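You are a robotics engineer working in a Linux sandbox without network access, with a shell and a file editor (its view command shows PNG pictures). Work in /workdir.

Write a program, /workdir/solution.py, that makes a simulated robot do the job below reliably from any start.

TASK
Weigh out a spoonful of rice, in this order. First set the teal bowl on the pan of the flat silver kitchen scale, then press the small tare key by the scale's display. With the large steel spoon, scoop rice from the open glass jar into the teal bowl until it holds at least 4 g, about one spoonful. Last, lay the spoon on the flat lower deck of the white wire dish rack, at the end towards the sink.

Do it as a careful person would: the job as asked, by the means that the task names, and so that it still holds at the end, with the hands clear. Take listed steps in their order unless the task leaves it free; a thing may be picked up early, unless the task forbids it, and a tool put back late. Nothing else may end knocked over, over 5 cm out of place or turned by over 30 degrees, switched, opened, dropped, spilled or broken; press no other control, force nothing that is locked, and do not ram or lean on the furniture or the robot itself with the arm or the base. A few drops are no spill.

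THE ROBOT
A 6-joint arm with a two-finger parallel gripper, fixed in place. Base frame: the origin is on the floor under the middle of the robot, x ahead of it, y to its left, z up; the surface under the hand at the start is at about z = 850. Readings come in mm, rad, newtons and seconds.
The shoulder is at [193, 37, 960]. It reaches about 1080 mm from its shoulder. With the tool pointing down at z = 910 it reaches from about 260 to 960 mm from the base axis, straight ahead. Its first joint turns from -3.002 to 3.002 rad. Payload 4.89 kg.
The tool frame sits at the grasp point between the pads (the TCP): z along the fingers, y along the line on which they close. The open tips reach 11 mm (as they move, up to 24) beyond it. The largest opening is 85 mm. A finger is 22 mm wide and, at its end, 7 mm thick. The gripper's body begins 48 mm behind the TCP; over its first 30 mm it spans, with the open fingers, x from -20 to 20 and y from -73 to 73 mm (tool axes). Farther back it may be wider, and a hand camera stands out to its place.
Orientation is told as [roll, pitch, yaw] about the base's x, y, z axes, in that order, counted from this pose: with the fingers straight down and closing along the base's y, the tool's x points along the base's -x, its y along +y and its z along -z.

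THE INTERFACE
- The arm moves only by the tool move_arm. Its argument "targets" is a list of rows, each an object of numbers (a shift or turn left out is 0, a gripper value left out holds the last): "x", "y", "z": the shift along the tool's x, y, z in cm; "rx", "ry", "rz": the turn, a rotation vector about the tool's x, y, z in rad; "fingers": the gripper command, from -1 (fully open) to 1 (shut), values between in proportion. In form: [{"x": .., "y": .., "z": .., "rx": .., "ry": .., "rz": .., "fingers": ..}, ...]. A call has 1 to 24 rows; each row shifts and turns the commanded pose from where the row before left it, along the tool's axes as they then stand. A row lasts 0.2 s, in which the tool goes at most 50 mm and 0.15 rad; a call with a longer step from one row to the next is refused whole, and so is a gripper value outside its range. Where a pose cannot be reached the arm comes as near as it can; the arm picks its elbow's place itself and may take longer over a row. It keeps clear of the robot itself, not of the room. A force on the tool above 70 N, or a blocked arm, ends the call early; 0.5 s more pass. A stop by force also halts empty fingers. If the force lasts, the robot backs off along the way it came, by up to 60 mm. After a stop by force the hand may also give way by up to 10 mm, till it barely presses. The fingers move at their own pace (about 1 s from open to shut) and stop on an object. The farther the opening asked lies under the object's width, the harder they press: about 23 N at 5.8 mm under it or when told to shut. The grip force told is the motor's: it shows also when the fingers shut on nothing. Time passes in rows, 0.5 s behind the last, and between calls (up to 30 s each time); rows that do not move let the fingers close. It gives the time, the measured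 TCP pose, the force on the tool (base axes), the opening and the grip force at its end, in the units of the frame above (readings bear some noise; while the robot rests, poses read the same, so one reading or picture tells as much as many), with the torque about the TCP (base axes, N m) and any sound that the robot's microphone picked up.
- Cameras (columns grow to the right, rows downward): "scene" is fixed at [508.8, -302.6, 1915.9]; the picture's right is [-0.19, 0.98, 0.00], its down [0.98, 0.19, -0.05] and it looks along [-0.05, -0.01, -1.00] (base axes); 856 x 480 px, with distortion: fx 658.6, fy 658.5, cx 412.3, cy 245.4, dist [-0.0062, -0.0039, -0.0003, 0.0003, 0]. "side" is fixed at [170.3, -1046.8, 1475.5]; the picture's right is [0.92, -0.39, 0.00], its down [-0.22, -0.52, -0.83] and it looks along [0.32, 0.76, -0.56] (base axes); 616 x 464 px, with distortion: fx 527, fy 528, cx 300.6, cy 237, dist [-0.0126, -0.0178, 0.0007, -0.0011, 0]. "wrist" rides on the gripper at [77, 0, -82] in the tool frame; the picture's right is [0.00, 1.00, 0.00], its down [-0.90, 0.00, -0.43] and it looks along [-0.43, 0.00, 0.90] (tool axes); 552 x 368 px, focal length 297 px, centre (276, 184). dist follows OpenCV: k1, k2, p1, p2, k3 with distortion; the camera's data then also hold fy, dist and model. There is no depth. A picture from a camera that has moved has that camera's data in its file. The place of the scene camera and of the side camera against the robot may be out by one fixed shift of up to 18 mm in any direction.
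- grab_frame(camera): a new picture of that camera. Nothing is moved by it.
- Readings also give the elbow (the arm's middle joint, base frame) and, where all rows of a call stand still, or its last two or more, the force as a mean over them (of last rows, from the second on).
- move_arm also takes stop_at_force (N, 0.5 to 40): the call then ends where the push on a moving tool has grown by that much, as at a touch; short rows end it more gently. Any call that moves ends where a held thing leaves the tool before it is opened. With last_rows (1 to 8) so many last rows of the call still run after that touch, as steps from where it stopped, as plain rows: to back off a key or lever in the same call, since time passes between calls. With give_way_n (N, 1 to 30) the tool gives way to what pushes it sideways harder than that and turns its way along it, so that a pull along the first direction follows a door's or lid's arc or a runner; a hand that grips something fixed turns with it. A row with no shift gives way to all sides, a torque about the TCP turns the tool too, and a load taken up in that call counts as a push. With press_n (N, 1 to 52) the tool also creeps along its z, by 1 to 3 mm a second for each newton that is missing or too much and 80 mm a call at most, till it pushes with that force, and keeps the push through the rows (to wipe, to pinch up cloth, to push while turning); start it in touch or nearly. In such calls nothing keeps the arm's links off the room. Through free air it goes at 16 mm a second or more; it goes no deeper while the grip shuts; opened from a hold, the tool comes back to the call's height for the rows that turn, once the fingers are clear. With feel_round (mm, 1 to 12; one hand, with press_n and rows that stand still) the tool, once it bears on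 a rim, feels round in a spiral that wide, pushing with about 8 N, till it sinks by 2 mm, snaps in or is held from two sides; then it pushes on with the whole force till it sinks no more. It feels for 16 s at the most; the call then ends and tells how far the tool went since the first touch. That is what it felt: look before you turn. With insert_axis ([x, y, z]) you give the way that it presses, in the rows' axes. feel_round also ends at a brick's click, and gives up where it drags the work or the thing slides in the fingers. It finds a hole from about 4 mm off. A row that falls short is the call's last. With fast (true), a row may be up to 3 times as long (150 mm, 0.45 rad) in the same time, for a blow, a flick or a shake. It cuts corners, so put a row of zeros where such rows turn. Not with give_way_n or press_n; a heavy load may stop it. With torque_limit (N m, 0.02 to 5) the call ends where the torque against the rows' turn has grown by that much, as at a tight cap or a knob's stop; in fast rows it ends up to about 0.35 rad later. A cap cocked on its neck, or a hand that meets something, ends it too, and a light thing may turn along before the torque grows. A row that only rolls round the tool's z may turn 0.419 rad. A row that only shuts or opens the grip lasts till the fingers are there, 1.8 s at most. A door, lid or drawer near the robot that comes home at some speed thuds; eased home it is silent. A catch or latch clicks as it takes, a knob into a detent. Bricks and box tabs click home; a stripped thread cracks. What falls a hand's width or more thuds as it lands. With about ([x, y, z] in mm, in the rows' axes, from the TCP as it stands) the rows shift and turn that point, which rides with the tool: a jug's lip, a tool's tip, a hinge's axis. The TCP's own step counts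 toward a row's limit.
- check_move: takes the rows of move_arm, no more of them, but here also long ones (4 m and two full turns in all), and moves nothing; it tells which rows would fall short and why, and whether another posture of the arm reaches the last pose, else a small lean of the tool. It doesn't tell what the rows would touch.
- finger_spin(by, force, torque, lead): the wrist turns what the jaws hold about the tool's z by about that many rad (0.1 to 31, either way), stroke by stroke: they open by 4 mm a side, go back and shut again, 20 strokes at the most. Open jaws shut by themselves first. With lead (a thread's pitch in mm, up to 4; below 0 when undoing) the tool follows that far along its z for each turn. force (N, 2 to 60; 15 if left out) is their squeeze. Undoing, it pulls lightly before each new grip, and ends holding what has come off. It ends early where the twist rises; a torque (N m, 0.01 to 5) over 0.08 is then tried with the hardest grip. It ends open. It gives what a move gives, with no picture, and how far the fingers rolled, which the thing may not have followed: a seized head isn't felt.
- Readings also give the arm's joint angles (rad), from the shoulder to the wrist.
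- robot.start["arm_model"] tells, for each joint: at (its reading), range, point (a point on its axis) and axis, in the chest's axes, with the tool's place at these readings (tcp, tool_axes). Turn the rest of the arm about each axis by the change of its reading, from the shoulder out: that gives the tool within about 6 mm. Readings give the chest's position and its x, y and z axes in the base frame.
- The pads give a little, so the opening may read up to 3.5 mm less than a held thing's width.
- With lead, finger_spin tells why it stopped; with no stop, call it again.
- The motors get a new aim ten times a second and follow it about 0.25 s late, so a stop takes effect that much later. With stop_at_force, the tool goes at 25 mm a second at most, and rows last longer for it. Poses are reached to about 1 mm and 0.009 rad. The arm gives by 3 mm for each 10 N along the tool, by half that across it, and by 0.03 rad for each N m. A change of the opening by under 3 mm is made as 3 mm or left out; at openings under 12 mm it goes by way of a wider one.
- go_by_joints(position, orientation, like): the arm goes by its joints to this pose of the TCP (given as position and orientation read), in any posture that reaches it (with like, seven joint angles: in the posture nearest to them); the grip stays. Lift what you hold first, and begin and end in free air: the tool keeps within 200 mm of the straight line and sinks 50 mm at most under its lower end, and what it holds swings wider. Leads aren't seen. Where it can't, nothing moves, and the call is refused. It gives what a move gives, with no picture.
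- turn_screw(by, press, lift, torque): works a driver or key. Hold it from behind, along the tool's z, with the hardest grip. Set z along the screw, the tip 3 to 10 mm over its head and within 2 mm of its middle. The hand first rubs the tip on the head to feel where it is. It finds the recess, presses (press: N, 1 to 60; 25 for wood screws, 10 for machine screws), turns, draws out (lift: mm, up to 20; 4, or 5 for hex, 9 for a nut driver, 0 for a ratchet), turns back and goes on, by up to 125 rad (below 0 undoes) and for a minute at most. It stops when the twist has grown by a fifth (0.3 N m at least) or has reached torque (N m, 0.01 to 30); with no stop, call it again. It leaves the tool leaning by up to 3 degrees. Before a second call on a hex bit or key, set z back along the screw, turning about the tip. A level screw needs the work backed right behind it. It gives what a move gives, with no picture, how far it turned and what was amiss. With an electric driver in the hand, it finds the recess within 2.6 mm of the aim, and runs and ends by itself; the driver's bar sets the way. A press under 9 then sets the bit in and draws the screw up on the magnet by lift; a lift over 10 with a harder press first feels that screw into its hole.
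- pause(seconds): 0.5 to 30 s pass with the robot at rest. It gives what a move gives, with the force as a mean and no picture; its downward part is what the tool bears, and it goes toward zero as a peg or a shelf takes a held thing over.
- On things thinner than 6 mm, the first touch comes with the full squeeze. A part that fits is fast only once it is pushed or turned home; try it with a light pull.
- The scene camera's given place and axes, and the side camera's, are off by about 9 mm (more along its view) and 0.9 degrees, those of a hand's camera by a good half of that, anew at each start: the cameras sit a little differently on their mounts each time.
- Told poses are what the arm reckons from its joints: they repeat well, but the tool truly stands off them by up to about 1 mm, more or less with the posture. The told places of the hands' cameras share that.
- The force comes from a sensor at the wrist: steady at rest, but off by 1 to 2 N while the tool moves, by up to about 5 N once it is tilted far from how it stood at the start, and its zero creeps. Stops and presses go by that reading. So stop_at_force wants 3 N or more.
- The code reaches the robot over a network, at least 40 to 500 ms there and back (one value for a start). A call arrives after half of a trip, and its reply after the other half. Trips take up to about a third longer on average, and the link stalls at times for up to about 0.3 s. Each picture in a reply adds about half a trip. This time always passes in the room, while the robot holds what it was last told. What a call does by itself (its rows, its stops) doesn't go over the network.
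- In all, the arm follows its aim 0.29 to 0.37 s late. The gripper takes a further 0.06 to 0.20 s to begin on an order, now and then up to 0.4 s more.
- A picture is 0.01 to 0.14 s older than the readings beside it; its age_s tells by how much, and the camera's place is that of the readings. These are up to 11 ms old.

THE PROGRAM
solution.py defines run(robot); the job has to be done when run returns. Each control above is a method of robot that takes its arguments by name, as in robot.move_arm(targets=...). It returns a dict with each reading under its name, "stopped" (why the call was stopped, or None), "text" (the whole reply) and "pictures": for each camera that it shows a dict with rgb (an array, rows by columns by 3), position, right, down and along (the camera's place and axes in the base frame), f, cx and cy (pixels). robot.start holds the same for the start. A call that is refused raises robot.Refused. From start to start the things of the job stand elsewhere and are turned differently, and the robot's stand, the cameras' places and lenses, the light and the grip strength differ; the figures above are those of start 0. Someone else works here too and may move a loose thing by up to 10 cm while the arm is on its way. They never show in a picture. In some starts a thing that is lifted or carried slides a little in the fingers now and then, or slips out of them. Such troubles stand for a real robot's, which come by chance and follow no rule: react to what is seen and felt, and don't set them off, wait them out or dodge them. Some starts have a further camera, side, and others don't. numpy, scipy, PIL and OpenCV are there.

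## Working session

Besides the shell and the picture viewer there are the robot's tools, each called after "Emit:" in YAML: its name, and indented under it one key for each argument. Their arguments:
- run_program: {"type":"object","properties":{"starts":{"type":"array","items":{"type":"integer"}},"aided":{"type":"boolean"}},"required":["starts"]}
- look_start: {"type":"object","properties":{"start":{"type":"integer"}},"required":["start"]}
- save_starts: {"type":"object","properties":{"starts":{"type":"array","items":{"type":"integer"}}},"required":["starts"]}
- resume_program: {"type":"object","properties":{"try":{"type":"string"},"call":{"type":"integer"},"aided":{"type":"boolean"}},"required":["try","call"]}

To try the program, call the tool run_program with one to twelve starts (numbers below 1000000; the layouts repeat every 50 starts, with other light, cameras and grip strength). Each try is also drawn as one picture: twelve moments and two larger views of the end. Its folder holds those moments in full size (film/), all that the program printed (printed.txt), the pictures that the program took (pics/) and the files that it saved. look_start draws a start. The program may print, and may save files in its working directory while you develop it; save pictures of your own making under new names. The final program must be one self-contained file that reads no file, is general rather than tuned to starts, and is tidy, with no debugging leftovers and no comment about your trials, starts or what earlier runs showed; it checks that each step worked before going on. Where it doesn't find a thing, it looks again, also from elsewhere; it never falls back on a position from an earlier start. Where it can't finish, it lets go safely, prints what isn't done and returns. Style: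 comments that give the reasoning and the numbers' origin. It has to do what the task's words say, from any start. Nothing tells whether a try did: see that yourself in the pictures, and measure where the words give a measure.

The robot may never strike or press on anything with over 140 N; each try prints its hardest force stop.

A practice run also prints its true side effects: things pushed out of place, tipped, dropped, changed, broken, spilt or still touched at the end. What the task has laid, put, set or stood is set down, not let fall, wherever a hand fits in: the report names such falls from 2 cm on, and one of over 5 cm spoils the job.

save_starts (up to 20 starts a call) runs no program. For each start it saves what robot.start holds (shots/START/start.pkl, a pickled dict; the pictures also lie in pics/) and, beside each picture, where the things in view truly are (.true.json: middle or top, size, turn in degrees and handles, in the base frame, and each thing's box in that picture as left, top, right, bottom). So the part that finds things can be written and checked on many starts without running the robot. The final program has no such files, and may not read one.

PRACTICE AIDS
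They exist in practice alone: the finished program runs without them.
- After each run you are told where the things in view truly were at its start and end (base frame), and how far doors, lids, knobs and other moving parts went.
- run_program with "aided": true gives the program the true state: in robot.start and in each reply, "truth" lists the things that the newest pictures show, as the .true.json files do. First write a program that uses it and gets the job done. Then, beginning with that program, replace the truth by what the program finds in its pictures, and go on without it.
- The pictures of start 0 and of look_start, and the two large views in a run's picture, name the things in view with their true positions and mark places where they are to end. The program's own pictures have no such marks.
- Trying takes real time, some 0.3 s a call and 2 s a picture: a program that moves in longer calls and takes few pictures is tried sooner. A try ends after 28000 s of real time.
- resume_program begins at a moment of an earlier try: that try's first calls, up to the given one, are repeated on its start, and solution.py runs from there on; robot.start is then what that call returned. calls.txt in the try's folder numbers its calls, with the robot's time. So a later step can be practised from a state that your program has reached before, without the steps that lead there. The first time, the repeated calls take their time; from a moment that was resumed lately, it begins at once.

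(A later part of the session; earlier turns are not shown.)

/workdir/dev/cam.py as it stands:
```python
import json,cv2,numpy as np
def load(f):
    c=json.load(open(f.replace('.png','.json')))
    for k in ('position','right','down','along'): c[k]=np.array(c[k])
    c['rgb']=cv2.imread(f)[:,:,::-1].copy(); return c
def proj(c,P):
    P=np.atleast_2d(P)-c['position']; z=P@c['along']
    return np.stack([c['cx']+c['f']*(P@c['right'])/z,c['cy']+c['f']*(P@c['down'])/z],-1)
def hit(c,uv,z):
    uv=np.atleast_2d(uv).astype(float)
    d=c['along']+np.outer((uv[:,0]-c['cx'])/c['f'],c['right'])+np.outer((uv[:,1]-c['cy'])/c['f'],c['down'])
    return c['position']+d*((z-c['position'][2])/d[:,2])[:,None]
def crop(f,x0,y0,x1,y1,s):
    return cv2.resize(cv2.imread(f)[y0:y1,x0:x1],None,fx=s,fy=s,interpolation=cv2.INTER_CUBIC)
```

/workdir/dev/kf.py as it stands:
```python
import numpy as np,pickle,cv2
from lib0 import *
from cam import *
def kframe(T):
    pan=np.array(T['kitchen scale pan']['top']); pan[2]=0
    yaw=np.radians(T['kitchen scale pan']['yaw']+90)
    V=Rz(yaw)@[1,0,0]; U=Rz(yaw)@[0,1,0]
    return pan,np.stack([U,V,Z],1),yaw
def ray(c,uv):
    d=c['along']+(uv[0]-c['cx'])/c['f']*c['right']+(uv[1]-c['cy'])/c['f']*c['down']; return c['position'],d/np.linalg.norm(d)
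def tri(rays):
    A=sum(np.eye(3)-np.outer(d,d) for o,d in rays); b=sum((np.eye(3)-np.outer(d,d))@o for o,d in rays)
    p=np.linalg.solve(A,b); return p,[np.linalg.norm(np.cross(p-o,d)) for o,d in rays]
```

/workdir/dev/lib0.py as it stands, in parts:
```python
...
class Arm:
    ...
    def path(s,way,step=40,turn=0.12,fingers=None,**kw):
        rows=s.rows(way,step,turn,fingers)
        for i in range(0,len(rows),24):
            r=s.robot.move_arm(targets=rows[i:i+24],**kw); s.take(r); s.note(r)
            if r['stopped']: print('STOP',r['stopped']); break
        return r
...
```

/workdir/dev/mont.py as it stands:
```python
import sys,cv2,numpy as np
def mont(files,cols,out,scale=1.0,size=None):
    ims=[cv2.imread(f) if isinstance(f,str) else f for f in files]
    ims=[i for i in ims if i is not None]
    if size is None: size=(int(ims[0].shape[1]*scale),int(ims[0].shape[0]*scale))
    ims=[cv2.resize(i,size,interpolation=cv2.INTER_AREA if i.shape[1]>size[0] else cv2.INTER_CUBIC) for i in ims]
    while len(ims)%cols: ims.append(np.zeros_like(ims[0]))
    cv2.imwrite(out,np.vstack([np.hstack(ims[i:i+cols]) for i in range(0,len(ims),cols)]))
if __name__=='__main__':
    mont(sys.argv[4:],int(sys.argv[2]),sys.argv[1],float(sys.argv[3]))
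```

View /workdir/dev/m1.png

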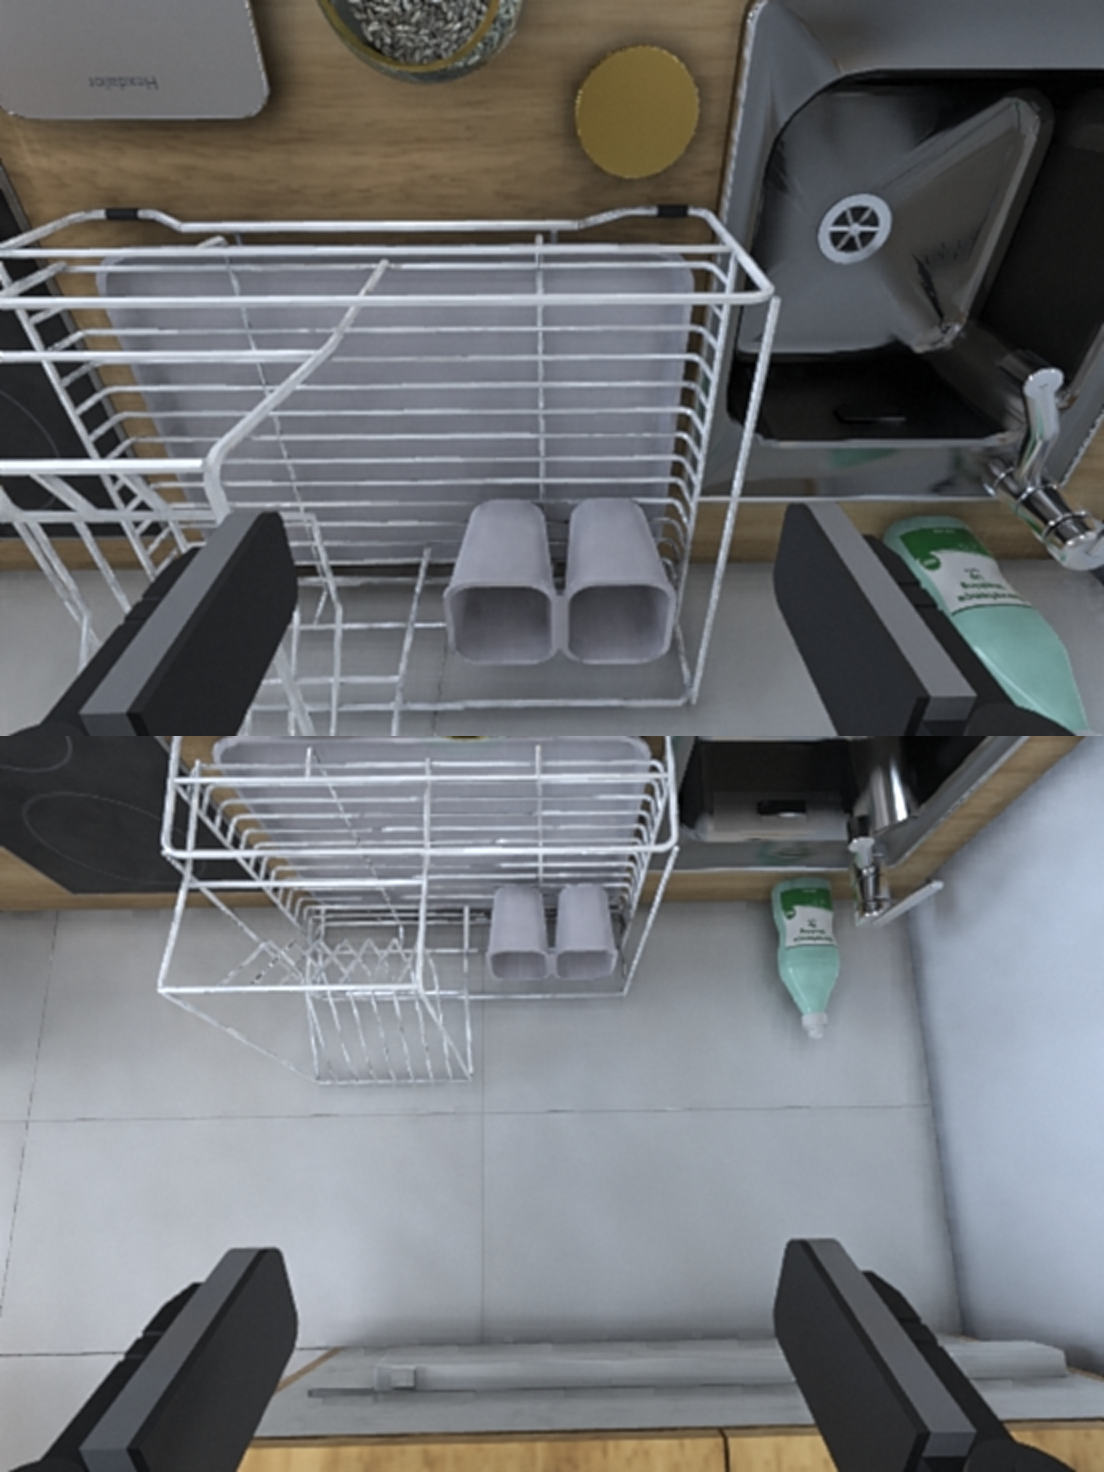

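```bash
cd /workdir/dev && python3 -c "
from kf import *
np.set_printoptions(precision=0,suppress=True)
s,d=pickle.load(open('../runs/011_start0/data.pkl','rb'))
o,B,yaw=kframe(d[-1][3])
K=lambda p:(p-o)@B
A,Bv=d[5][0],d[8][0]
for n,a,b in [('rim front right',(772,295),(674,848)),('upper front right',(210,466),(420,989)),('rim back right',(692,703),(627,994)),('cup fl',(450,590),(490,954)),('cup br',(668,658),(612,975)),('strut foot',(385,262),(428,785)),('tap',(1045,378),(862,845))]:
    p,e=tri([ray(A,(a[0]/2,a[1]/2)),ray(Bv,(b[0]/2,(b[1]-736)/2))]); print(n,K(p),np.array(e))
# cabinet
sc=s['pictures']['scene']
def plane(c,a,b):
    o1,d1=ray(c,a); _,d2=ray(c,b); n=np.cross(d1,d2); return n/np.linalg.norm(n),o1
n1,o1=plane(sc,(0,277),(165,478)); n2,o2=plane(Bv,(150,(1437-736)/2),(450,(1422-736)/2))
for u in (0,300,600):
    M=np.array([n1,n2,B[:,0]]); p=np.linalg.solve(M,[n1@o1,n2@o2,B[:,0]@o+u]); print('cab',K(p))
print('scene cam',K(sc['position']),'wrist',K(Bv['position']))
o_,d_=ray(sc,(45,290))
for z in (1450,1500,1550,1600): print('handle',K(o_+d_*(z-o_[2])/d_[2]))
for z in (1126,):
  for uv in [(92,115),(0,213),(197,215)]: print(K(hit(sc,uv,z)[0]))
print(K(hit(Bv,(81,(989-736)/2),1126)[0]),K(hit(Bv,(236,(1077-736)/2),1126)[0]),K(hit(Bv,(82,(852-736)/2),1000)[0]))
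"

```

```text
rim front right [ 354.  154. 1004.] [3. 3.]
upper front right [ 136.  162. 1126.] [1. 1.]
rim back right [ 358.  515. 1001.] [4. 4.]
cup fl [170. 401. 987.] [3. 3.]
cup br [334. 471. 991.] [6. 6.]
strut foot [139. 168. 928.] [5. 5.]
tap [561. 235. 950.] [3. 3.]
cab [  -0.  187. 1482.]
cab [ 300.  188. 1476.]
cab [ 600.  188. 1470.]
scene cam [ 330.  -20. 1916.] wrist [ 247. -310. 1308.]
handle [ 169.  182. 1450.]
handle [ 186.  161. 1500.]
handle [ 203.  139. 1550.]
handle [ 221.  117. 1600.]
[ -73.  148. 1126.]
[ -51.  308. 1126.]
[ 103.  128. 1126.]
[ -80.  160. 1126.] [ 133.  499. 1126.] [ -93.  161. 1000.]
```

```bash
cd /workdir/dev && cat > geo.py <<'EOF'
import numpy as np
from scipy.spatial.transform import Rotation as Rot
R0=np.diag([-1.,1.,-1.]); Z=np.array([0,0,1.])
def rotv(v): return Rot.from_rotvec(v).as_matrix()
def Rz(a): return rotv([0,0,a])
def Ry(a): return rotv([0,a,0])
def Rx(a): return rotv([a,0,0])
SH=np.array([60,0,960.])
def arm(p,R):
    w=p-242*R[:,2]; d=w-SH
    q1=np.arctan2(d[1],d[0])-np.arcsin(min(1,134/np.hypot(d[0],d[1])))
    f=np.array([np.cos(q1),np.sin(q1),0]); n=np.array([-f[1],f[0],0])
    a5=np.cross(R[:,2],n); s5=np.linalg.norm(a5); a5/=s5
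    w1=w-100*a5; end=w1-127*n
    x,z=(end-SH)@f,end[2]-SH[2]; L=np.hypot(x,z)
    c=np.clip((425**2+L*L-392**2)/(2*425*L),-1,1); e=np.arctan2(z,x)+np.arccos(c)
    elbow=SH+425*(np.cos(e)*f+np.sin(e)*Z)+7*n
    q3=np.arccos(np.clip((L*L-425**2-392**2)/(2*425*392),-1,1))
    q5=np.arccos(-R[:,2]@n); q6=np.arctan2(R[:,0]@np.cross(R[:,2],-a5),R[:,0]@-a5)
    return dict(w=w,w1=w1,end=end,elbow=elbow,a5=a5,n=n,q=np.array([q1,np.pi/2-e,q3,q5,q6]),L=L)
def caps(p,R,g):
    T=lambda *v:p+R@np.array(v,float)
    A=arm(p,R); c=[]
    for s in(-1,1):
        c+=[(T(0,s*(g/2+3),13),T(0,s*(g/2+8),-20),11),(T(0,s*(g/2+14),-30),T(0,s*(38+g/6),-65),20)]
    c+=[(T(0,0,-85),T(0,0,-262),42),(T(77,0,-82),T(77,0,-82),22),(T(77,0,-90),T(40,0,-130),10),(T(-42,-18,-105),T(-42,18,-105),26)]
    c+=[(A['w']+20*A['a5'],A['w1'],43),(A['w1']+20*A['n'],A['end']-20*A['n'],43),(A['end'],A['elbow'],42)]
    return c
EOF
python3 -c "
from geo import *
import pickle,cv2,json,re
from cam import *
np.set_printoptions(precision=3,suppress=True)
print(open('../runs/011_start0/printed.txt').read()[:1800])
s,d=pickle.load(open('../runs/011_start0/data.pkl','rb'))
for c,p,R,T in d[:5]: A=arm(p,R); print(A['q'],A['elbow'])
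print(json.load(open('../runs/005_start0/pics/050_side.json')))
print(open('../runs/005_start0/calls.txt').read()[:1500])
"
```

```text
[ 0.1 -0.1  0.3] time_s=3.2 position=[326.0, -527.8, 1114.6] orientation=[0.0, 0.349, -0.681] wrist_force=[0.4, 0.7, -1.4] moment=[-0.02, 0.07, 0.03] opening=85.1 gripper_force=0.0 joint angles=[-1.255, 0.403, 0.0, 1.117, 1.223, 1.758, -0.546] 3
[-0.1 -0.5 -0.1] time_s=5.2 position=[483.5, -333.1, 1115.0] orientation=[-0.004, 0.349, -0.681] wrist_force=[0.1, 0.1, -0.8] moment=[0.03, -0.01, -0.03] opening=85.1 gripper_force=0.2 joint angles=[-0.885, 0.288, 0.0, 1.262, 1.208, 1.644, -0.192] 6
[ 0.1 -0.5 -1.4] time_s=7.2 position=[640.6, -138.8, 1116.3] orientation=[-0.002, 0.347, -0.679] wrist_force=[0.3, -0.1, -1.1] moment=[0.06, 0.05, -0.02] opening=85.1 gripper_force=0.1 joint angles=[-0.489, 0.422, 0.0, 1.073, 1.152, 1.506, 0.18] 9
[0.5 0.3 0.5] time_s=10.3 position=[476.6, -264.9, 1100.6] orientation=[0.004, -0.107, 0.719] wrist_force=[-0.5, 0.2, 0.1] moment=[-0.04, -0.06, -0.01] opening=85.1 gripper_force=0.0 joint angles=[-0.895, -0.049, 0.0, 1.728, 1.67, 1.464, -1.616] 13
[ 1.2 -0.3 -0.8] time_s=12.0 position=[346.6, -453.9, 1119.2] orientation=[0.005, 0.098, 0.716] wrist_force=[-0.4, -0.4, -0.7] moment=[0.04, -0.06, -0.01] opening=85.1 gripper_force=0.1 joint angles=[-1.216, 0.063, 0.0, 1.576, 1.67, 1.665, -1.932] 15
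[-1.2 -1.3  1.3] time_s=14.7 position=[565.1, -451.5, 1201.2] orientation=[-0.009, -0.101, -0.68] wrist_force=[0.3, -0.1, 0.0] moment=[0.0, 0.03, -0.01] opening=85.1 gripper_force=0.2 joint angles=[-0.935, 0.374, 0.0, 1.002, 1.475, 1.553, -0.253] 19
[0.2 0.8 0.5] time_s=17.5 position=[403.3, -372.1, 1100.6] orientation=[0.003, -0.092, -2.078] wrist_force=[-0.1, -0.1, -0.4] moment=[0.01, -0.01, 0.02] opening=85.1 gripper_force=0.1 joint angles=[-1.056, -0.019, 0.0, 1.714, 1.745, 1.648, 1.021] 22
[-0.4 -0.6  0.1] time_s=19.0 position=[515.5, -231.2, 11
[-1.255  0.403  1.116  1.384 -0.546] [ 118.382 -156.261 1350.958]
[-0.884  0.288  1.261  1.498 -0.191] [ 142.004  -88.997 1367.466]
[-0.487  0.421  1.074  1.634  0.181] [ 216.834  -75.185 1347.846]
[-0.896 -0.048  1.727  1.678 -1.616] [  52.677   20.356 1384.507]
[-1.217  0.063  1.577  1.477 -1.934] [  75.876  -22.758 1384.151]
{'position': [170.3, -1046.8, 1475.5], 'right': [0.9218, -0.3878, 0.0], 'down': [-0.2175, -0.517, -0.8279], 'along': [0.321, 0.7631, -0.5609], 'f': 527.0, 'cx': 300.6, 'cy': 237.0, 'fy': 528.0, 'dist': [-0.0126, -0.0178, 0.0007, -0.0011, 0], 'model': 'radial', 'age_s': 0.066}
1 1.5 s move_arm
2 4.3 s move_arm
3 5.7 s move_arm
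4 5.8 s grab_frame
5 9.4 s move_arm
6 10.8 s move_arm
7 10.9 s grab_frame
8 12.6 s move_arm
9 12.6 s grab_frame
10 12.7 s grab_frame
11 14.2 s move_arm
12 18.5 s move_arm
13 18.5 s grab_frame
14 20.0 s move_arm
15 22.7 s move_arm
16 24.8 s move_arm
17 24.9 s grab_frame
18 25.9 s move_arm
19 27.1 s move_arm
20 28.6 s move_arm
21 28.6 s grab_frame
22 29.7 s move_arm
23 30.7 s move_arm
24 30.8 s grab_frame
25 34.5 s move_arm
26 35.6 s move_arm
27 36.6 s move_arm
28 36.7 s grab_frame
29 37.9 s move_arm
30 40.4 s move_arm
31 40.4 s grab_frame
32 42.1 s move_arm
33 44.9 s move_arm
34 46.2 s move_arm
35 46.2 s grab_frame
36 48.5 s move_arm
37 49.3 s move_arm
38 50.5 s move_arm
39 52.0 s move_arm
40 52.0 s grab_frame
41 52.1 s grab_frame
42 53.4 s move_arm
43 53.4 s grab_frame
44 54.3 s move_arm
45 55.4 s pause
46 56.2 s move_arm
47 57.3 s pause
48 58.1 s move_arm
49 59.2 s pause
50 60.1 s move_arm
51 61.2 s pause
52 62.0 s move_arm
53 63.1 s pause
54 63.9 s move_arm
55 65.0 s pause
56 65.8 s move_arm
57 66.8 s pause
58 67.7 s move_arm
59 68.7 s pause
60 69.5 s move_arm
61 69.6 s grab_frame
62 70.9 s move_arm
63 72.7 s move_arm
64 73.8 s move_arm
65 75.2 s move_arm
66 75.2 s grab_frame
67 76.1 s move_arm
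68 77.3 s move_arm
69 78.5 s move_arm
70 78.6 s grab_frame
71 80.9 s move_arm
72 81.7 s move_arm
73 83.0 s move_arm
74 84.4 s move_arm
75 84.5 s grab_frame
76 84.5 s grab_frame
77 85.8 s move_arm
78 85.9 s grab_frame
79 86.7 s move_a
```

```bash
cd /workdir/dev && cat > ovl.py <<'EOF'
from geo import *
import cv2,json
from cam import *
def hand_from_wrist(c):
    # tool pose from the wrist camera's told pose
    M=np.array([[0,1,0],[-0.9028,0,-0.43],[-0.43,0,0.9028]]).T
    R=np.stack([c['right'],c['down'],c['along']],1)@M.T
    return c['position']-R@[77,0,-82.],R
def draw(c,p,R,g,s=1.5):
    im=cv2.resize(c['rgb'][:,:,::-1],None,fx=s,fy=s,interpolation=cv2.INTER_CUBIC)
    for a,b,r in caps(p,R,g):
        m=np.zeros(im.shape[:2],np.uint8)
        for t in np.linspace(0,1,20):
            q=a+(b-a)*t; z=(q-c['position'])@c['along']
            if z<50: continue
            uv=proj(c,q)[0]*s; cv2.circle(m,(int(uv[0]),int(uv[1])),int(r*c['f']/z*s),255,-1)
        cv2.drawContours(im,cv2.findContours(m,cv2.RETR_EXTERNAL,cv2.CHAIN_APPROX_NONE)[0],-1,(0,0,255),1)
    return im
EOF
python3 -c "
from ovl import *
import glob,os
from mont import mont
ims=[]
for f in sorted(glob.glob('../runs/00[345]_start0/pics/*_side.png')):
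    n=int(os.path.basename(f)[:3]); w=f.replace('%03d_side'%n,'%03d_wrist'%(n-1))
    if os.path.exists(w):
        p,R=hand_from_wrist(load(w)); ims.append(draw(load(f),p,R,12)); print(f,p.round())
mont(ims[:6],3,'m1.png',0.7)
"
```

```text
../runs/003_start0/pics/063_side.png [ 564. -156.  921.]
../runs/003_start0/pics/066_side.png [ 569. -150.  939.]
../runs/004_start0/pics/012_side.png [ 568. -152.  943.]
../runs/005_start0/pics/050_side.png [ 386. -337.  914.]
../runs/005_start0/pics/091_side.png [ 385. -334.  916.]
../runs/005_start0/pics/132_side.png [ 383. -340.  960.]
../runs/005_start0/pics/171_side.png [ 381. -346.  913.]
```

View /workdir/dev/m1.png

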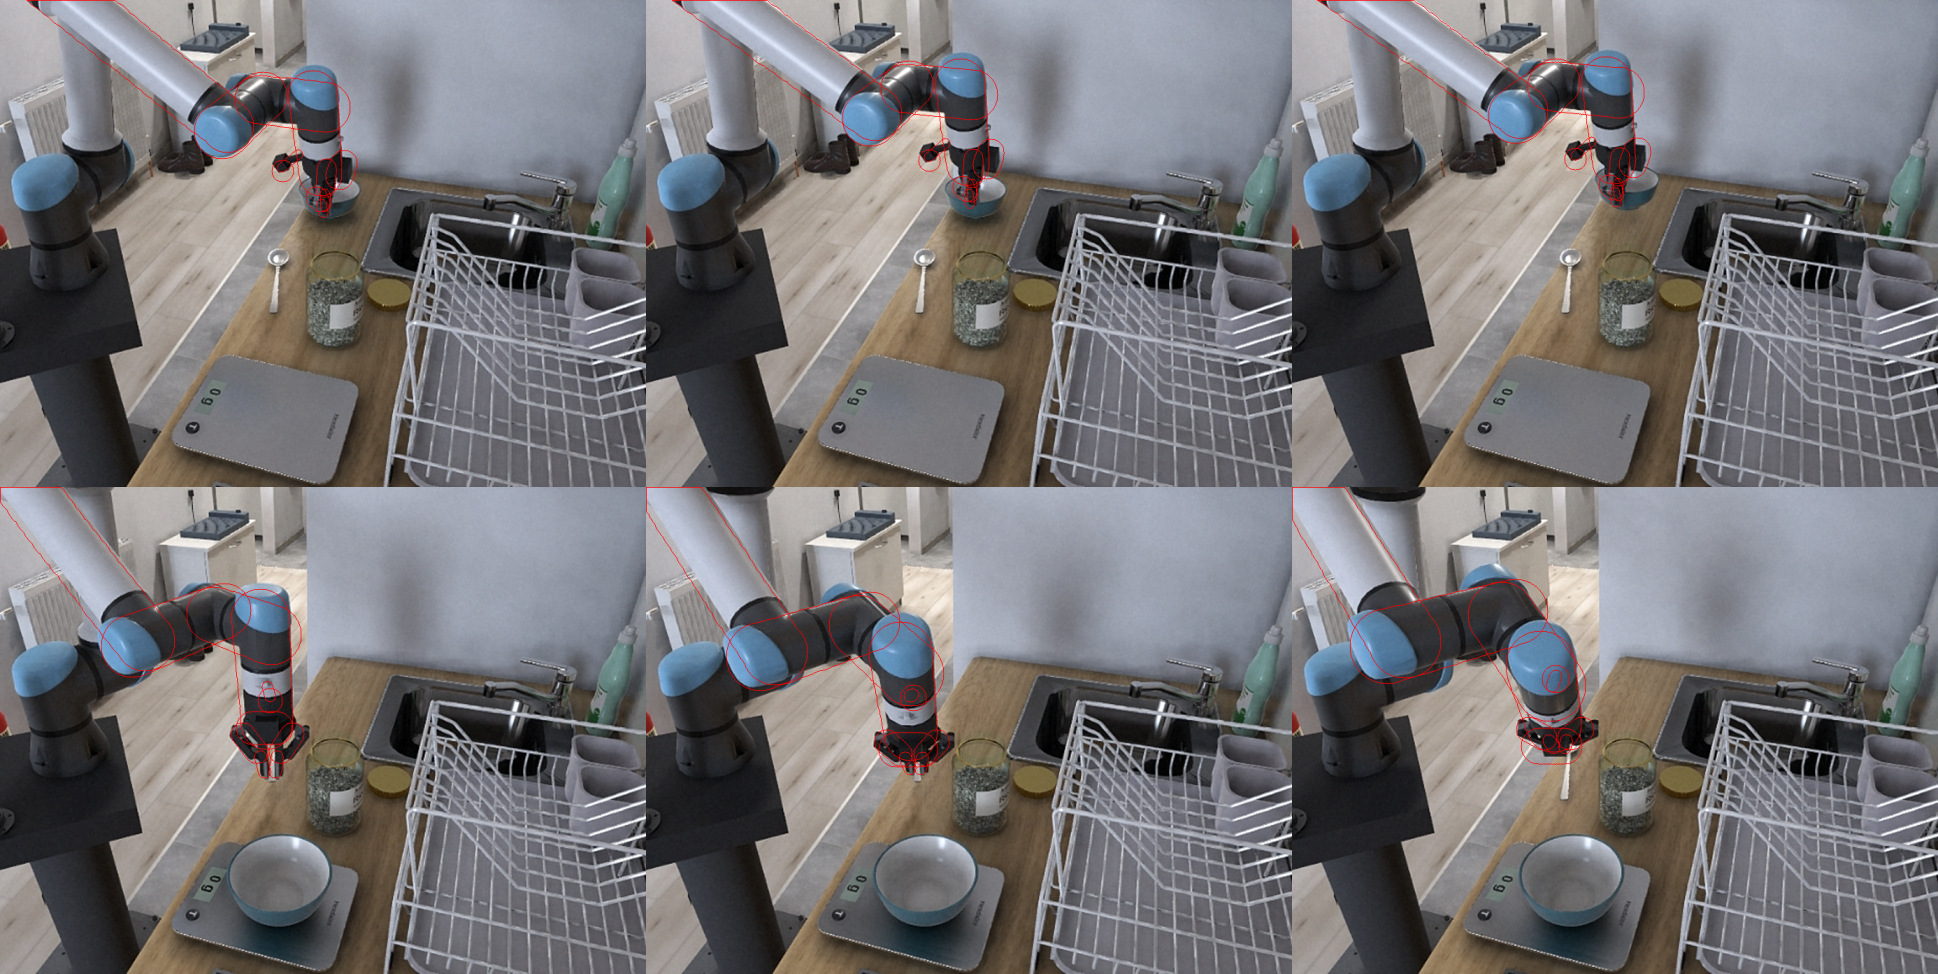

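```bash
cd /workdir/dev && cat > rackopt.py <<'EOF'
from geo import *
from layouts import layouts,kframe
import itertools
def caps(p,R,g):
    T=lambda *v:p+R@np.array(v,float)
    A=arm(p,R); c=[]
    for s in(-1,1):
        c+=[(T(0,s*(g/2+3),13),T(0,s*(g/2+8),-20),11),(T(0,s*(g/2+14),-30),T(0,s*(42+g/6),-62),20)]
    c+=[(T(0,0,-85),T(0,0,-262),42),(T(82,0,-93),T(82,0,-93),22),(T(77,0,-100),T(40,0,-130),10),(T(-40,-18,-105),T(-40,18,-105),27)]
    c+=[(A['w'],A['w1'],42),(A['w1']+20*A['n'],A['end']-22*A['n'],43),(A['end'],A['elbow'],42)]
    return c,A
BOX={'front':(-90,360,130,160,850,1007),'side':(345,360,130,520,850,1007),'upper':(-90,140,157,520,850,1129),'cups':(166,338,398,490,850,998),'cab':(-900,750,150,600,1470,2400)}
def clear(o,B,p,R,g):
    c,A=caps(p,R,g); best=(1e9,)
    for i,(a,b,r) in enumerate(c):
        P=((a+np.linspace(0,1,12)[:,None]*(b-a))-o)@B
        for n,x in BOX.items():
            x=np.array(x).reshape(3,2); d=np.linalg.norm(np.maximum(0,np.maximum(x[:,0]-P,P-x[:,1])),axis=1).min()-r
            best=min(best,(d,i,n))
    return best,A
if __name__=='__main__':
  L=layouts(); res=[]
  F=[kframe(L[s]) for s in (0,4,8,5)]
  for head,grip,lean,roll,cu in itertools.product((-0.6,-0.3,0,0.3,0.6),(0,25,-25),(-0.2,0,0.2,0.35),(-0.2,0,0.1,0.2),(240,255)):
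    w=(1e9,)
    for o,B,yaw in F:
        R=Rz(yaw+head)@Rx(roll)@Ry(lean)@R0
        d=Rz(yaw+head)@[-1,0,0]
        tip=o+B@[cu,290,902]-grip*d
        b,A=clear(o,B,tip-24*R[:,2],R,26); w=min(w,b)
    res.append((w,head,grip,lean,roll,cu,A['q'].round(2)))
  res.sort(key=lambda r:-r[0][0])
  for r in res[:15]: print(r)
  print([r for r in res if r[4]==0][:6])
  print([r for r in res if r[4]==0 and r[3]==0][:6])
EOF
time python3 rackopt.py
```

```text
((np.float64(8.96250718166101), 7, 'side'), 0.3, -25, 0.35, -0.2, 255, array([-0.9 ,  1.31,  0.  ,  1.28, -0.25]))
((np.float64(8.540537412368849), 3, 'side'), 0, -25, 0.35, -0.2, 255, array([-0.92,  1.31,  0.  ,  1.37,  0.02]))
((np.float64(8.282432532883774), 3, 'side'), -0.3, -25, 0.2, -0.2, 255, array([-0.93,  1.3 ,  0.  ,  1.43,  0.28]))
((np.float64(7.982675060159977), 9, 'upper'), -0.6, 0, -0.2, 0.2, 240, array([-1.03,  0.81,  1.07,  1.66,  0.48]))
((np.float64(7.963960557323318), 9, 'upper'), -0.6, 0, -0.2, 0.2, 255, array([-1.01,  0.81,  1.07,  1.66,  0.5 ]))
((np.float64(7.84525984075043), 3, 'side'), 0, -25, 0.2, -0.2, 255, array([-0.92,  1.26,  0.09,  1.37, -0.01]))
((np.float64(7.845259840750373), 3, 'side'), 0, 0, 0.2, -0.2, 255, array([-0.92,  1.31,  0.  ,  1.37, -0.  ]))
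((np.float64(7.327501140948513), 9, 'upper'), 0.3, -25, 0.35, -0.2, 240, array([-0.92,  1.31,  0.  ,  1.27, -0.27]))
((np.float64(7.016889841842065), 9, 'upper'), 0.6, 0, -0.2, -0.2, 240, array([-0.99,  0.82,  1.07,  1.56, -0.74]))
((np.float64(6.665286416520921), 9, 'upper'), 0.3, -25, 0.2, -0.2, 255, array([-0.91,  1.1 ,  0.43,  1.32, -0.3 ]))
((np.float64(6.521402084671671), 7, 'cups'), 0.3, 0, 0.35, -0.2, 240, array([-0.91,  1.32,  0.  ,  1.28, -0.26]))
((np.float64(6.470447736993428), 9, 'upper'), 0.3, 25, 0.2, -0.2, 240, array([-0.91,  1.32,  0.  ,  1.32, -0.3 ]))
((np.float64(6.268435885252956), 9, 'upper'), 0.6, 0, -0.2, -0.2, 255, array([-0.97,  0.82,  1.06,  1.55, -0.72]))
((np.float64(5.75415628739637), 10, 'upper'), -0.3, -25, 0.2, 0.1, 240, array([-1.03,  1.12,  0.37,  1.7 ,  0.12]))
((np.float64(5.573238130395566), 10, 'upper'), -0.3, -25, 0.2, 0.1, 255, array([-1.02,  1.12,  0.37,  1.7 ,  0.13]))
[((np.float64(5.561859426255296), 10, 'upper'), -0.3, -25, 0.2, 0, 240, array([-1.  ,  1.19,  0.22,  1.6 ,  0.17])), ((np.float64(5.378589209271695), 10, 'upper'), -0.6, -25, 0.2, 0, 240, array([-1.01,  1.15,  0.31,  1.66,  0.45])), ((np.float64(5.293312696254169), 10, 'upper'), 0.6, -25, 0.35, 0, 255, array([-0.93,  1.31,  0.  ,  1.36, -0.63])), ((np.float64(5.172087582313679), 10, 'upper'), -0.6, -25, 0.2, 0, 255, array([-1.  ,  1.15,  0.3 ,  1.66,  0.47])), ((np.float64(5.0144957492694004), 10, 'upper'), -0.3, -25, 0.2, 0, 255, array([-0.99,  1.19,  0.21,  1.61,  0.18])), ((np.float64(4.9097187945691445), 10, 'upper'), 0.3, -25, 0.2, 0, 255, array([-0.97,  1.2 ,  0.21,  1.49, -0.39]))]
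[((np.float64(-3.471372998774079), 9, 'upper'), 0, -25, 0, 0, 240, array([-1.  ,  0.92,  0.78,  1.57, -0.13])), ((np.float64(-3.5013352639868245), 9, 'upper'), 0, -25, 0, 0, 255, array([-0.98,  0.92,  0.77,  1.57, -0.11])), ((np.float64(-3.530809881187018), 9, 'upper'), 0.3, -25, 0, 0, 240, array([-1.01,  0.92,  0.77,  1.57, -0.44])), ((np.float64(-3.6968027993916266), 9, 'upper'), 0.3, -25, 0, 0, 255, array([-0.99,  0.92,  0.77,  1.57, -0.42])), ((np.float64(-3.703976880499347), 9, 'upper'), -0.3, -25, 0, 0, 240, array([-0.99,  0.92,  0.77,  1.57,  0.18])), ((np.float64(-3.7914248551985708), 9, 'upper'), -0.3, -25, 0, 0, 255, array([-0.98,  0.93,  0.76,  1.57,  0.2 ]))]
real	0m1.568s
user	0m1.689s
sys	0m0.057s
```

```bash
cd /workdir/dev && cat > rackopt2.py <<'EOF'
from rackopt import *
from scipy.optimize import differential_evolution
L=layouts(); F=[kframe(L[s]) for s in (0,4,8,5)]
def ev(x,show=False):
    head,grip,lean,roll,cu,cv=x; w=(1e9,); pen=0
    for o,B,yaw in F:
        R=Rz(yaw+head)@Rx(roll)@Ry(lean)@R0
        d=Rz(yaw+head)@[-1,0,0]
        tip=o+B@[cu,cv,902]-grip*d
        b,A=clear(o,B,tip-24*R[:,2],R,22); w=min(w,b)
        pen+=max(0,A['L']-790)+100*max(0,abs(A['q'][4])-2.9)
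        if show: print(b,A['q'].round(2),round(A['L']))
    dk=B.T@d
    pen+=max(0,abs(dk[0])-0.75)*300
    for e in (-95,95):
        q=np.array([cu,cv])+e*dk[:2]; pen+=max(0,abs(q[0]-248)-75)+max(0,abs(q[1]-293)-104)
    return -w[0]+pen
for name,bd in [('cam to robot, noroll',[(-0.9,0.9),(-75,75),(-0.7,0.7),(0,1e-6),(200,300),(260,320)]),('cam to robot',[(-0.9,0.9),(-75,75),(-0.7,0.7),(-0.25,0.25),(200,300),(260,320)]),
  ('cam to wall, noroll',[(2.2,4.1),(-75,75),(-0.7,0.7),(0,1e-6),(200,300),(260,320)]),('cam to wall',[(2.2,4.1),(-75,75),(-0.7,0.7),(-0.25,0.25),(200,300),(260,320)])]:
    r=differential_evolution(ev,bd,maxiter=40,popsize=10,seed=1,polish=False); print(name,r.x.round(2),r.fun); ev(r.x,True)
EOF
time python3 rackopt2.py
```

```text
cam to robot, noroll [  0.48  17.91  -0.61   0.   273.86 309.51] -24.466297253756323
(np.float64(24.46629725375658), 5, 'front') [-0.95  0.8   1.25  1.97 -0.66] 662
(np.float64(24.466297253756323), 5, 'front') [-1.08  0.7   1.45  1.94 -0.6 ] 612
(np.float64(24.46629725375638), 5, 'front') [-1.16  0.66  1.51  1.99 -0.7 ] 597
(np.float64(24.466297253756323), 5, 'front') [-1.05  0.83  1.21  1.93 -0.57] 673
cam to robot [ 7.6000e-01  5.0310e+01 -5.4000e-01 -2.2000e-01  2.4119e+02  2.8051e+02] -31.749338804752583
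(np.float64(31.9025797302439), 5, 'front') [-0.95  0.78  1.28  1.92 -1.01] 656
(np.float64(31.90257973024373), 5, 'front') [-1.07  0.68  1.47  1.89 -0.95] 607
(np.float64(31.902579730243815), 5, 'front') [-1.15  0.64  1.53  1.94 -1.05] 591
(np.float64(31.749338804752583), 9, 'upper') [-1.05  0.81  1.23  1.87 -0.92] 667
cam to wall, noroll [  3.3  -21.99   0.56   0.   251.3  300.77] -31.58403632968927
(np.float64(31.584036329689297), 7, 'front') [-0.93  0.78  1.28  1.78  2.79] 656
(np.float64(31.584036329689297), 7, 'front') [-1.05  0.68  1.47  1.75  2.85] 607
(np.float64(31.58403632968927), 7, 'front') [-1.13  0.64  1.53  1.8   2.75] 590
(np.float64(31.584036329689297), 7, 'front') [-1.03  0.81  1.23  1.73  2.88] 668
cam to wall [ 3.2800e+00 -3.7390e+01  5.5000e-01  8.0000e-02  2.4181e+02  2.8493e+02] -31.340119108761655
(np.float64(31.340119108761655), 7, 'front') [-0.91  0.78  1.28  1.7   2.78] 656
(np.float64(31.340119108761655), 7, 'front') [-1.04  0.68  1.46  1.67  2.84] 608
(np.float64(31.340119108761684), 7, 'front') [-1.11  0.64  1.53  1.72  2.75] 590
(np.float64(31.340119108761655), 7, 'front') [-1.01  0.81  1.23  1.65  2.86] 669
real	0m27.721s
user	0m27.805s
sys	0m0.072s
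```

```bash
cd /workdir/dev && cat >> rackopt2.py <<'EOF'
EOF
sed -i 's/^for name,bd in .*/for name,bd in [("a",[(2.2,2.85),(-20,75),(0,0.9),(0,1e-6),(200,300),(260,320)]),("b",[(2.2,2.85),(10,75),(0,0.9),(0,1e-6),(200,300),(260,320)]),("c",[(3.3,3.9),(0,75),(0,0.9),(0,1e-6),(200,300),(260,320)]),/; s/^  (.cam to wall, noroll.*/  ]:/' rackopt2.py && python3 rackopt2.py
```

```text
a [  2.65  -1.58   0.58   0.   225.06 311.84] -26.1277949392519
(np.float64(26.129319143532257), 7, 'front') [-0.85  0.79  1.27  1.4  -2.87] 657
(np.float64(26.12931914353237), 7, 'front') [-0.97  0.7   1.45  1.36 -2.8 ] 613
(np.float64(26.129319143532314), 7, 'front') [-1.04  0.65  1.53  1.42 -2.9 ] 591
(np.float64(26.1277949392519), 9, 'upper') [-0.95  0.83  1.2   1.35 -2.79] 674
b [  2.6   10.36   0.54   0.   221.71 315.46] -23.81813458825954
(np.float64(23.845181173011156), 7, 'front') [-0.84  0.79  1.26  1.38 -2.81] 661
(np.float64(23.845181173011156), 7, 'front') [-0.96  0.69  1.43  1.34 -2.75] 616
(np.float64(23.845181173011127), 7, 'front') [-1.03  0.65  1.52  1.4  -2.84] 594
(np.float64(23.845181173011156), 7, 'front') [-0.94  0.82  1.19  1.33 -2.73] 677
c [  3.64   0.62   0.53   0.   276.04 310.78] -26.743209036510706
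(np.float64(26.743209036510734), 7, 'front') [-0.95  0.78  1.25  1.93  2.45] 664
(np.float64(26.743209036510706), 7, 'front') [-1.08  0.67  1.44  1.91  2.51] 614
(np.float64(26.743209036510763), 7, 'front') [-1.16  0.63  1.5   1.95  2.4 ] 599
(np.float64(26.743209036510706), 7, 'front') [-1.05  0.8   1.2   1.89  2.54] 674
```

```bash
cd /workdir/dev && cat > calib.py <<'EOF'
from kf import *
from scipy.optimize import least_squares
import itertools,time
def feats(c):
    g=cv2.cvtColor(c['rgb'],cv2.COLOR_RGB2GRAY)
    m=np.full(g.shape,255,np.uint8); m[245:,:165]=0; m[245:,375:]=0
    g=cv2.createCLAHE(3,(6,4)).apply(g)
    k,d=cv2.SIFT_create(contrastThreshold=0.02).detectAndCompute(g,m)
    uv=np.array([x.pt for x in k])
    return np.c_[(uv[:,0]-c['cx'])/c['f'],(uv[:,1]-c['cy'])/c['f'],np.ones(len(uv))],d
def axes(c): return np.stack([c['right'],c['down'],c['along']],1)
def calibrate(cams,verbose=True):
    F=[feats(c) for c in cams]; I=[];J=[];A=[];B=[]
    for i,j in itertools.combinations(range(len(cams)),2):
        for m,n in cv2.BFMatcher().knnMatch(F[i][1],F[j][1],k=2):
            if m.distance<0.8*n.distance: I.append(i);J.append(j);A.append(F[i][0][m.queryIdx]);B.append(F[j][0][m.trainIdx])
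    I,J,A,B=map(np.array,(I,J,A,B)); RR=np.array([axes(c) for c in cams]); PP=np.array([c['position'] for c in cams])
    def geo(x):
        R=RR@rotv(x[3:]); P=PP+RR@x[:3]
        a=np.einsum('nij,nj->ni',R[I],A); b=np.einsum('nij,nj->ni',R[J],B)
        a/=np.linalg.norm(a,axis=1)[:,None]; b/=np.linalg.norm(b,axis=1)[:,None]
        n=np.cross(a,b); nn=(n*n).sum(1); d=P[J]-P[I]
        s=(np.cross(d,b)*n).sum(1)/nn; t=(np.cross(d,a)*n).sum(1)/nn
        return (d*n).sum(1)/np.sqrt(nn)/np.hypot(s,t)*297,s,t,P[I]+a*s[:,None],nn
    e,s,t,X,nn=geo(np.zeros(6)); ok=(abs(e)<12)&(s>100)&(t>100)&(s<2000)&(nn>0.003)
    x=np.zeros(6)
    for sc in (3,1,0.4):
        r=least_squares(lambda x:np.r_[geo(x)[0][ok],x[:3]/10*0.3,x[3:]/0.015*0.3],x,loss='cauchy',f_scale=sc,x_scale=[1,1,1,.003,.003,.003]); x=r.x
    e,s,t,X,nn=geo(x); inl=ok&(abs(e)<1)
    C=np.linalg.inv(r.jac.T@r.jac)*0.4**2
    if verbose: print(len(e),ok.sum(),inl.sum(),x[:3].round(1),np.degrees(x[3:]).round(2),'sd',np.sqrt(np.diag(C))[:3].round(2),np.degrees(np.sqrt(np.diag(C))[3:]).round(2),'z hist',np.histogram(X[inl,2],[-50,50,800,840,846,849,852,856,862,872,1200])[0])
    return x
def fixed(c,x):
    c=dict(c); R=axes(c); c['position']=c['position']+R@x[:3]; c['right'],c['down'],c['along']=(R@rotv(x[3:])).T; return c
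if __name__=='__main__':
  for s in range(4):
    st,d=pickle.load(open(f'../runs/011_start{s}/data.pkl','rb')); t=time.time()
    x=calibrate([c for c,*_ in d[:8]]); calibrate([d[i][0] for i in (0,1,4,6,7)]); 
    key=np.array(d[-1][3]['kitchen scale tare button']['handles'][0])
    for i in (0,6):
      for c in (d[i][0],fixed(d[i][0],x)):
        uv=proj(c,key)[0]; g=cv2.GaussianBlur(cv2.cvtColor(c['rgb'],cv2.COLOR_RGB2GRAY).astype(float),(0,0),1)
        u0,v0=uv.round().astype(int); w=g[v0-16:v0+17,u0-16:u0+17]; m=(w<(w.min()+np.median(w))/2).astype(np.uint8)
        cs=max(cv2.findContours(m,cv2.RETR_EXTERNAL,cv2.CHAIN_APPROX_NONE)[0],key=lambda c:cv2.contourArea(cv2.convexHull(c))); M=cv2.moments(cv2.convexHull(cs))
        print('   ',i,(hit(c,(u0-16+M['m10']/M['m00'],v0-16+M['m01']/M['m00']),870.5)[0]-key).round(1)[:2],end='')
    print(' t',time.time()-t)
EOF
python3 calib.py
```

```text
4481 2802 2591 [ 2.3 -0.6 12.7] [0.49 0.71 0.79] sd [0.06 0.08 0.23] [0.01 0.01 0.01] z hist [794  66  22  64 389 962 166  63  32  23]
2118 1289 1201 [ 2.6 -0.4 12. ] [0.5  0.69 0.84] sd [0.1  0.14 0.75] [0.02 0.01 0.01] z hist [365  24   5  12 125 550  70  17  20  11]
    0 [ -5.1 -10.3]    0 [-0.  -0.6]    6 [-14.1  -4.9]    6 [2.6 2. ] t 2.8740532398223877
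3527 1904 1658 [-0.3  1.2 -6.3] [-0.14 -0.22  0.4 ] sd [0.1  0.16 0.37] [0.02 0.01 0.01] z hist [327  71  62 131 438 369 107  53  61  37]
1592 893 778 [-0.4  1.4 -6.6] [-0.1  -0.23  0.35] sd [0.16 0.24 0.8 ] [0.03 0.02 0.02] z hist [149  36  26  61 196 191  39  21  36  20]
    0 [2.7 1.7]    0 [ 0.6 -0.2]    6 [11.3  3.5]    6 [4.3 2.4] t 3.0922446250915527
3911 2379 2087 [-3.7 -2.3  7.1] [-0.15 -0.15  0.41] sd [0.08 0.12 0.32] [0.02 0.01 0.01] z hist [453  72  59 141 508 574 157  63  36  15]
1720 1044 924 [-3.4 -2.2  7.1] [-0.14 -0.18  0.46] sd [0.12 0.19 0.68] [0.02 0.02 0.01] z hist [193  27  15  42 216 304  74  27  16   6]
    0 [3.  1.8]    0 [1.1 0.4]    6 [ 5.7 -1.8]    6 [4.9 4.8] t 2.7727866172790527
4429 3053 2876 [-2.1  2.9 11.9] [ 0.37 -0.29 -0.19] sd [0.06 0.08 0.22] [0.01 0.01 0.01] z hist [ 876   47   29   71  208 1273  239   76   31   19]
1974 1338 1259 [-2.2  2.8 12.5] [ 0.38 -0.28 -0.19] sd [0.1  0.13 0.45] [0.02 0.01 0.01] z hist [362  19   6  26 139 580  69  24  18  13]
    0 [-1.5  2.8]    0 [ 0.3 -0.2]    6 [ 0.5 -2.5]    6 [2.2 2. ] t 1.8308768272399902
```

```bash
cd /workdir && ls runs/007_start0/pics/*wrist.png runs/010_start0/pics/*wrist.png | tr '\n' ' '; python3 dev/mont.py dev/m1.png 4 0.85 $(ls runs/007_start0/pics/*wrist.png | tail -8) $(ls runs/010_start0/pics/*wrist.png | tail -8)
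```

```text
runs/007_start0/pics/166_wrist.png runs/007_start0/pics/174_wrist.png runs/007_start0/pics/182_wrist.png runs/010_start0/pics/184_wrist.png runs/010_start0/pics/200_wrist.png runs/010_start0/pics/207_wrist.png runs/010_start0/pics/225_wrist.png runs/010_start0/pics/232_wrist.png runs/010_start0/pics/251_wrist.png runs/010_start0/pics/258_wrist.png runs/010_start0/pics/277_wrist.png runs/010_start0/pics/283_wrist.png 
```

View /workdir/dev/m1.png

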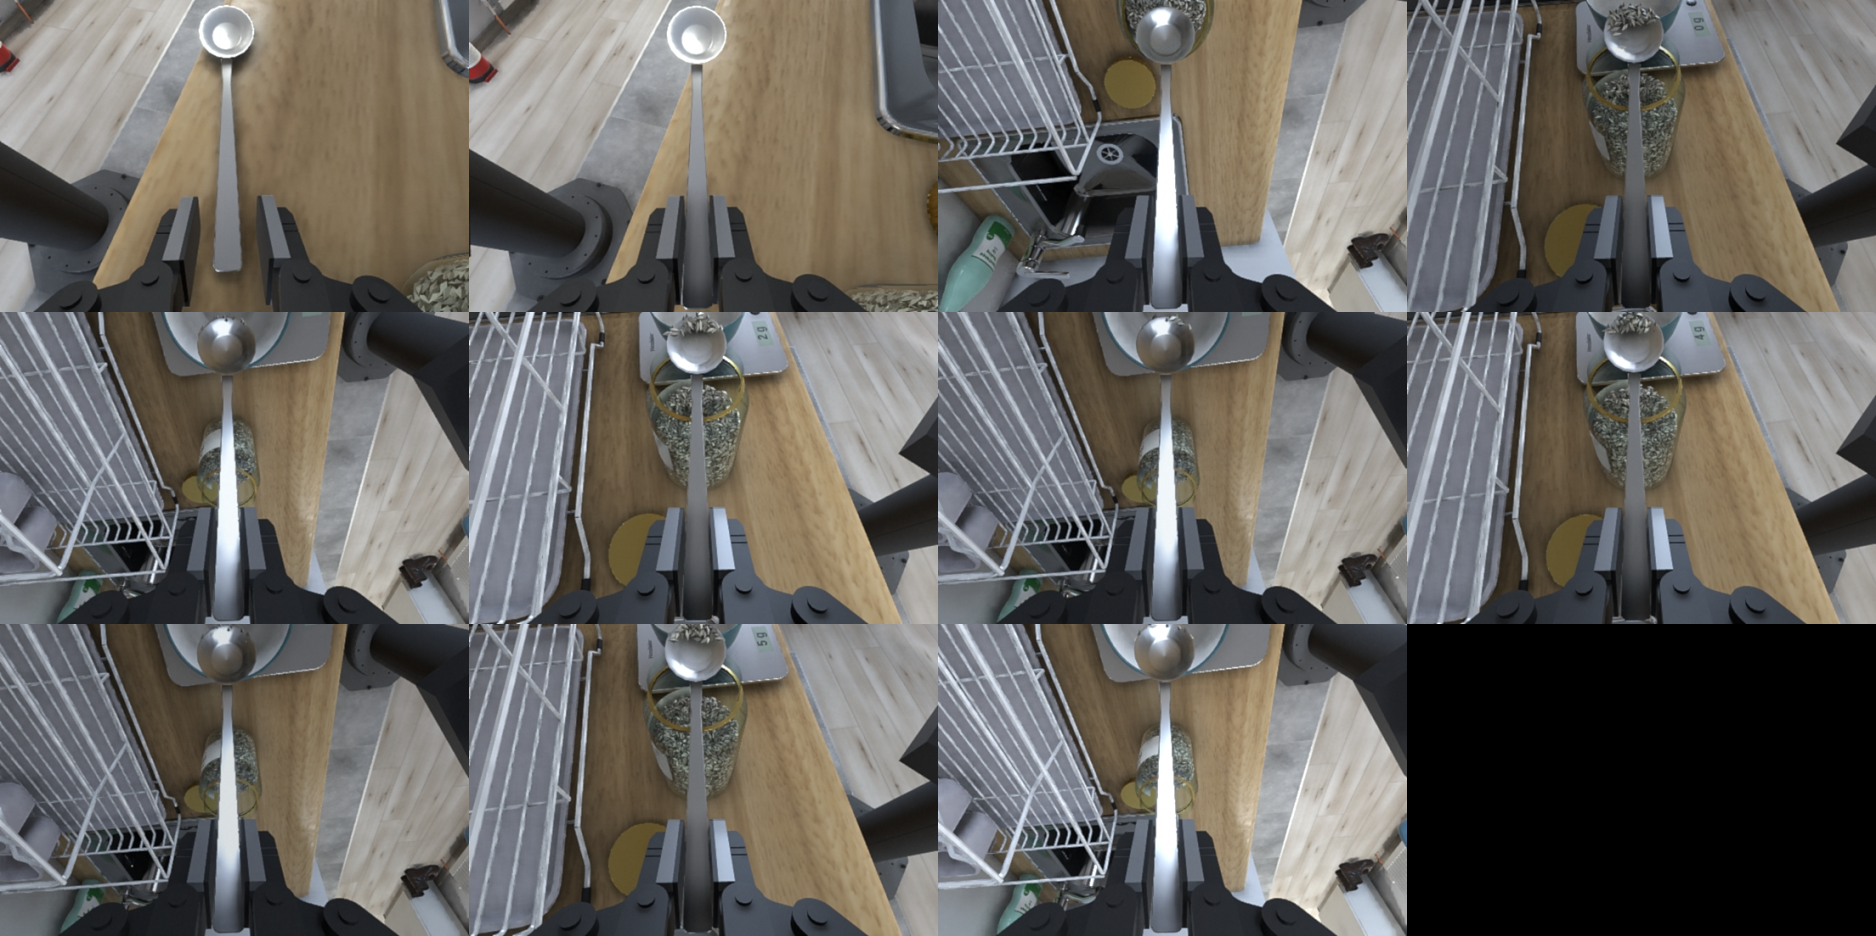

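```bash
cd /workdir/dev && cat > orth.py <<'EOF'
from calib import *
def ortho(c,centre,yaw,size,res):
    # columns along heading yaw, rows along heading yaw-90deg (so that it is seen from above)
    w,h=int(size[0]/res),int(size[1]/res)
    a=Rz(yaw)@[res,0,0]; b=Rz(yaw)@[0,-res,0]; o=np.array(centre)-a*(w-1)/2-b*(h-1)/2
    K=np.array([[c['f'],0,c['cx']-0.0],[0,c['f'],c['cy']-0.0],[0,0,1]])
    H=K@axes(c).T@np.stack([a,b,o-c['position']],1)
    return cv2.warpPerspective(c['rgb'],H,(w,h),flags=cv2.INTER_CUBIC|cv2.WARP_INVERSE_MAP)
def grid(im,res,step=10):
    im=im.copy(); h,w=im.shape[:2]
    for k in range(-30,31):
        x=int(round((w-1)/2+k*step/res)); y=int(round((h-1)/2+k*step/res)); L=14 if k%5==0 else 6
        cv2.line(im,(x,0),(x,L),(255,0,0)); cv2.line(im,(x,h-L),(x,h),(255,0,0)); cv2.line(im,(0,y),(L,y),(255,0,0)); cv2.line(im,(w-L,y),(w,y),(255,0,0))
    return im
EOF
python3 -c "
from orth import *
X={}
for s in range(4):
    st,d=pickle.load(open(f'../runs/011_start{s}/data.pkl','rb')); X[s]=calibrate([c for c,*_ in d[:8]],False)
pickle.dump(X,open('X.pkl','wb'))
ims=[]
for s in range(4):
    st,d=pickle.load(open(f'../runs/011_start{s}/data.pkl','rb')); T=d[-1][3]; t=T['spoon']
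    ims.append(grid(ortho(fixed(d[1][0],X[s]),np.r_[t['centre'][:2],854],np.radians(t['yaw']),(220,60),0.25),0.25))
st,d=pickle.load(open(f'../runs/011_start0/data.pkl','rb')); t=d[-1][3]['spoon']
for f in ('007_start0/pics/166_wrist.png','007_start0/pics/174_wrist.png'):
    ims.append(grid(ortho(fixed(load('../runs/'+f),X[0]),np.r_[t['centre'][:2],854],np.radians(t['yaw']),(220,60),0.25),0.25))
cv2.imwrite('m1.png',np.hstack([np.vstack(ims[:3]),np.vstack(ims[3:])])[:,:,::-1])
"
```

```text
(no output)
```

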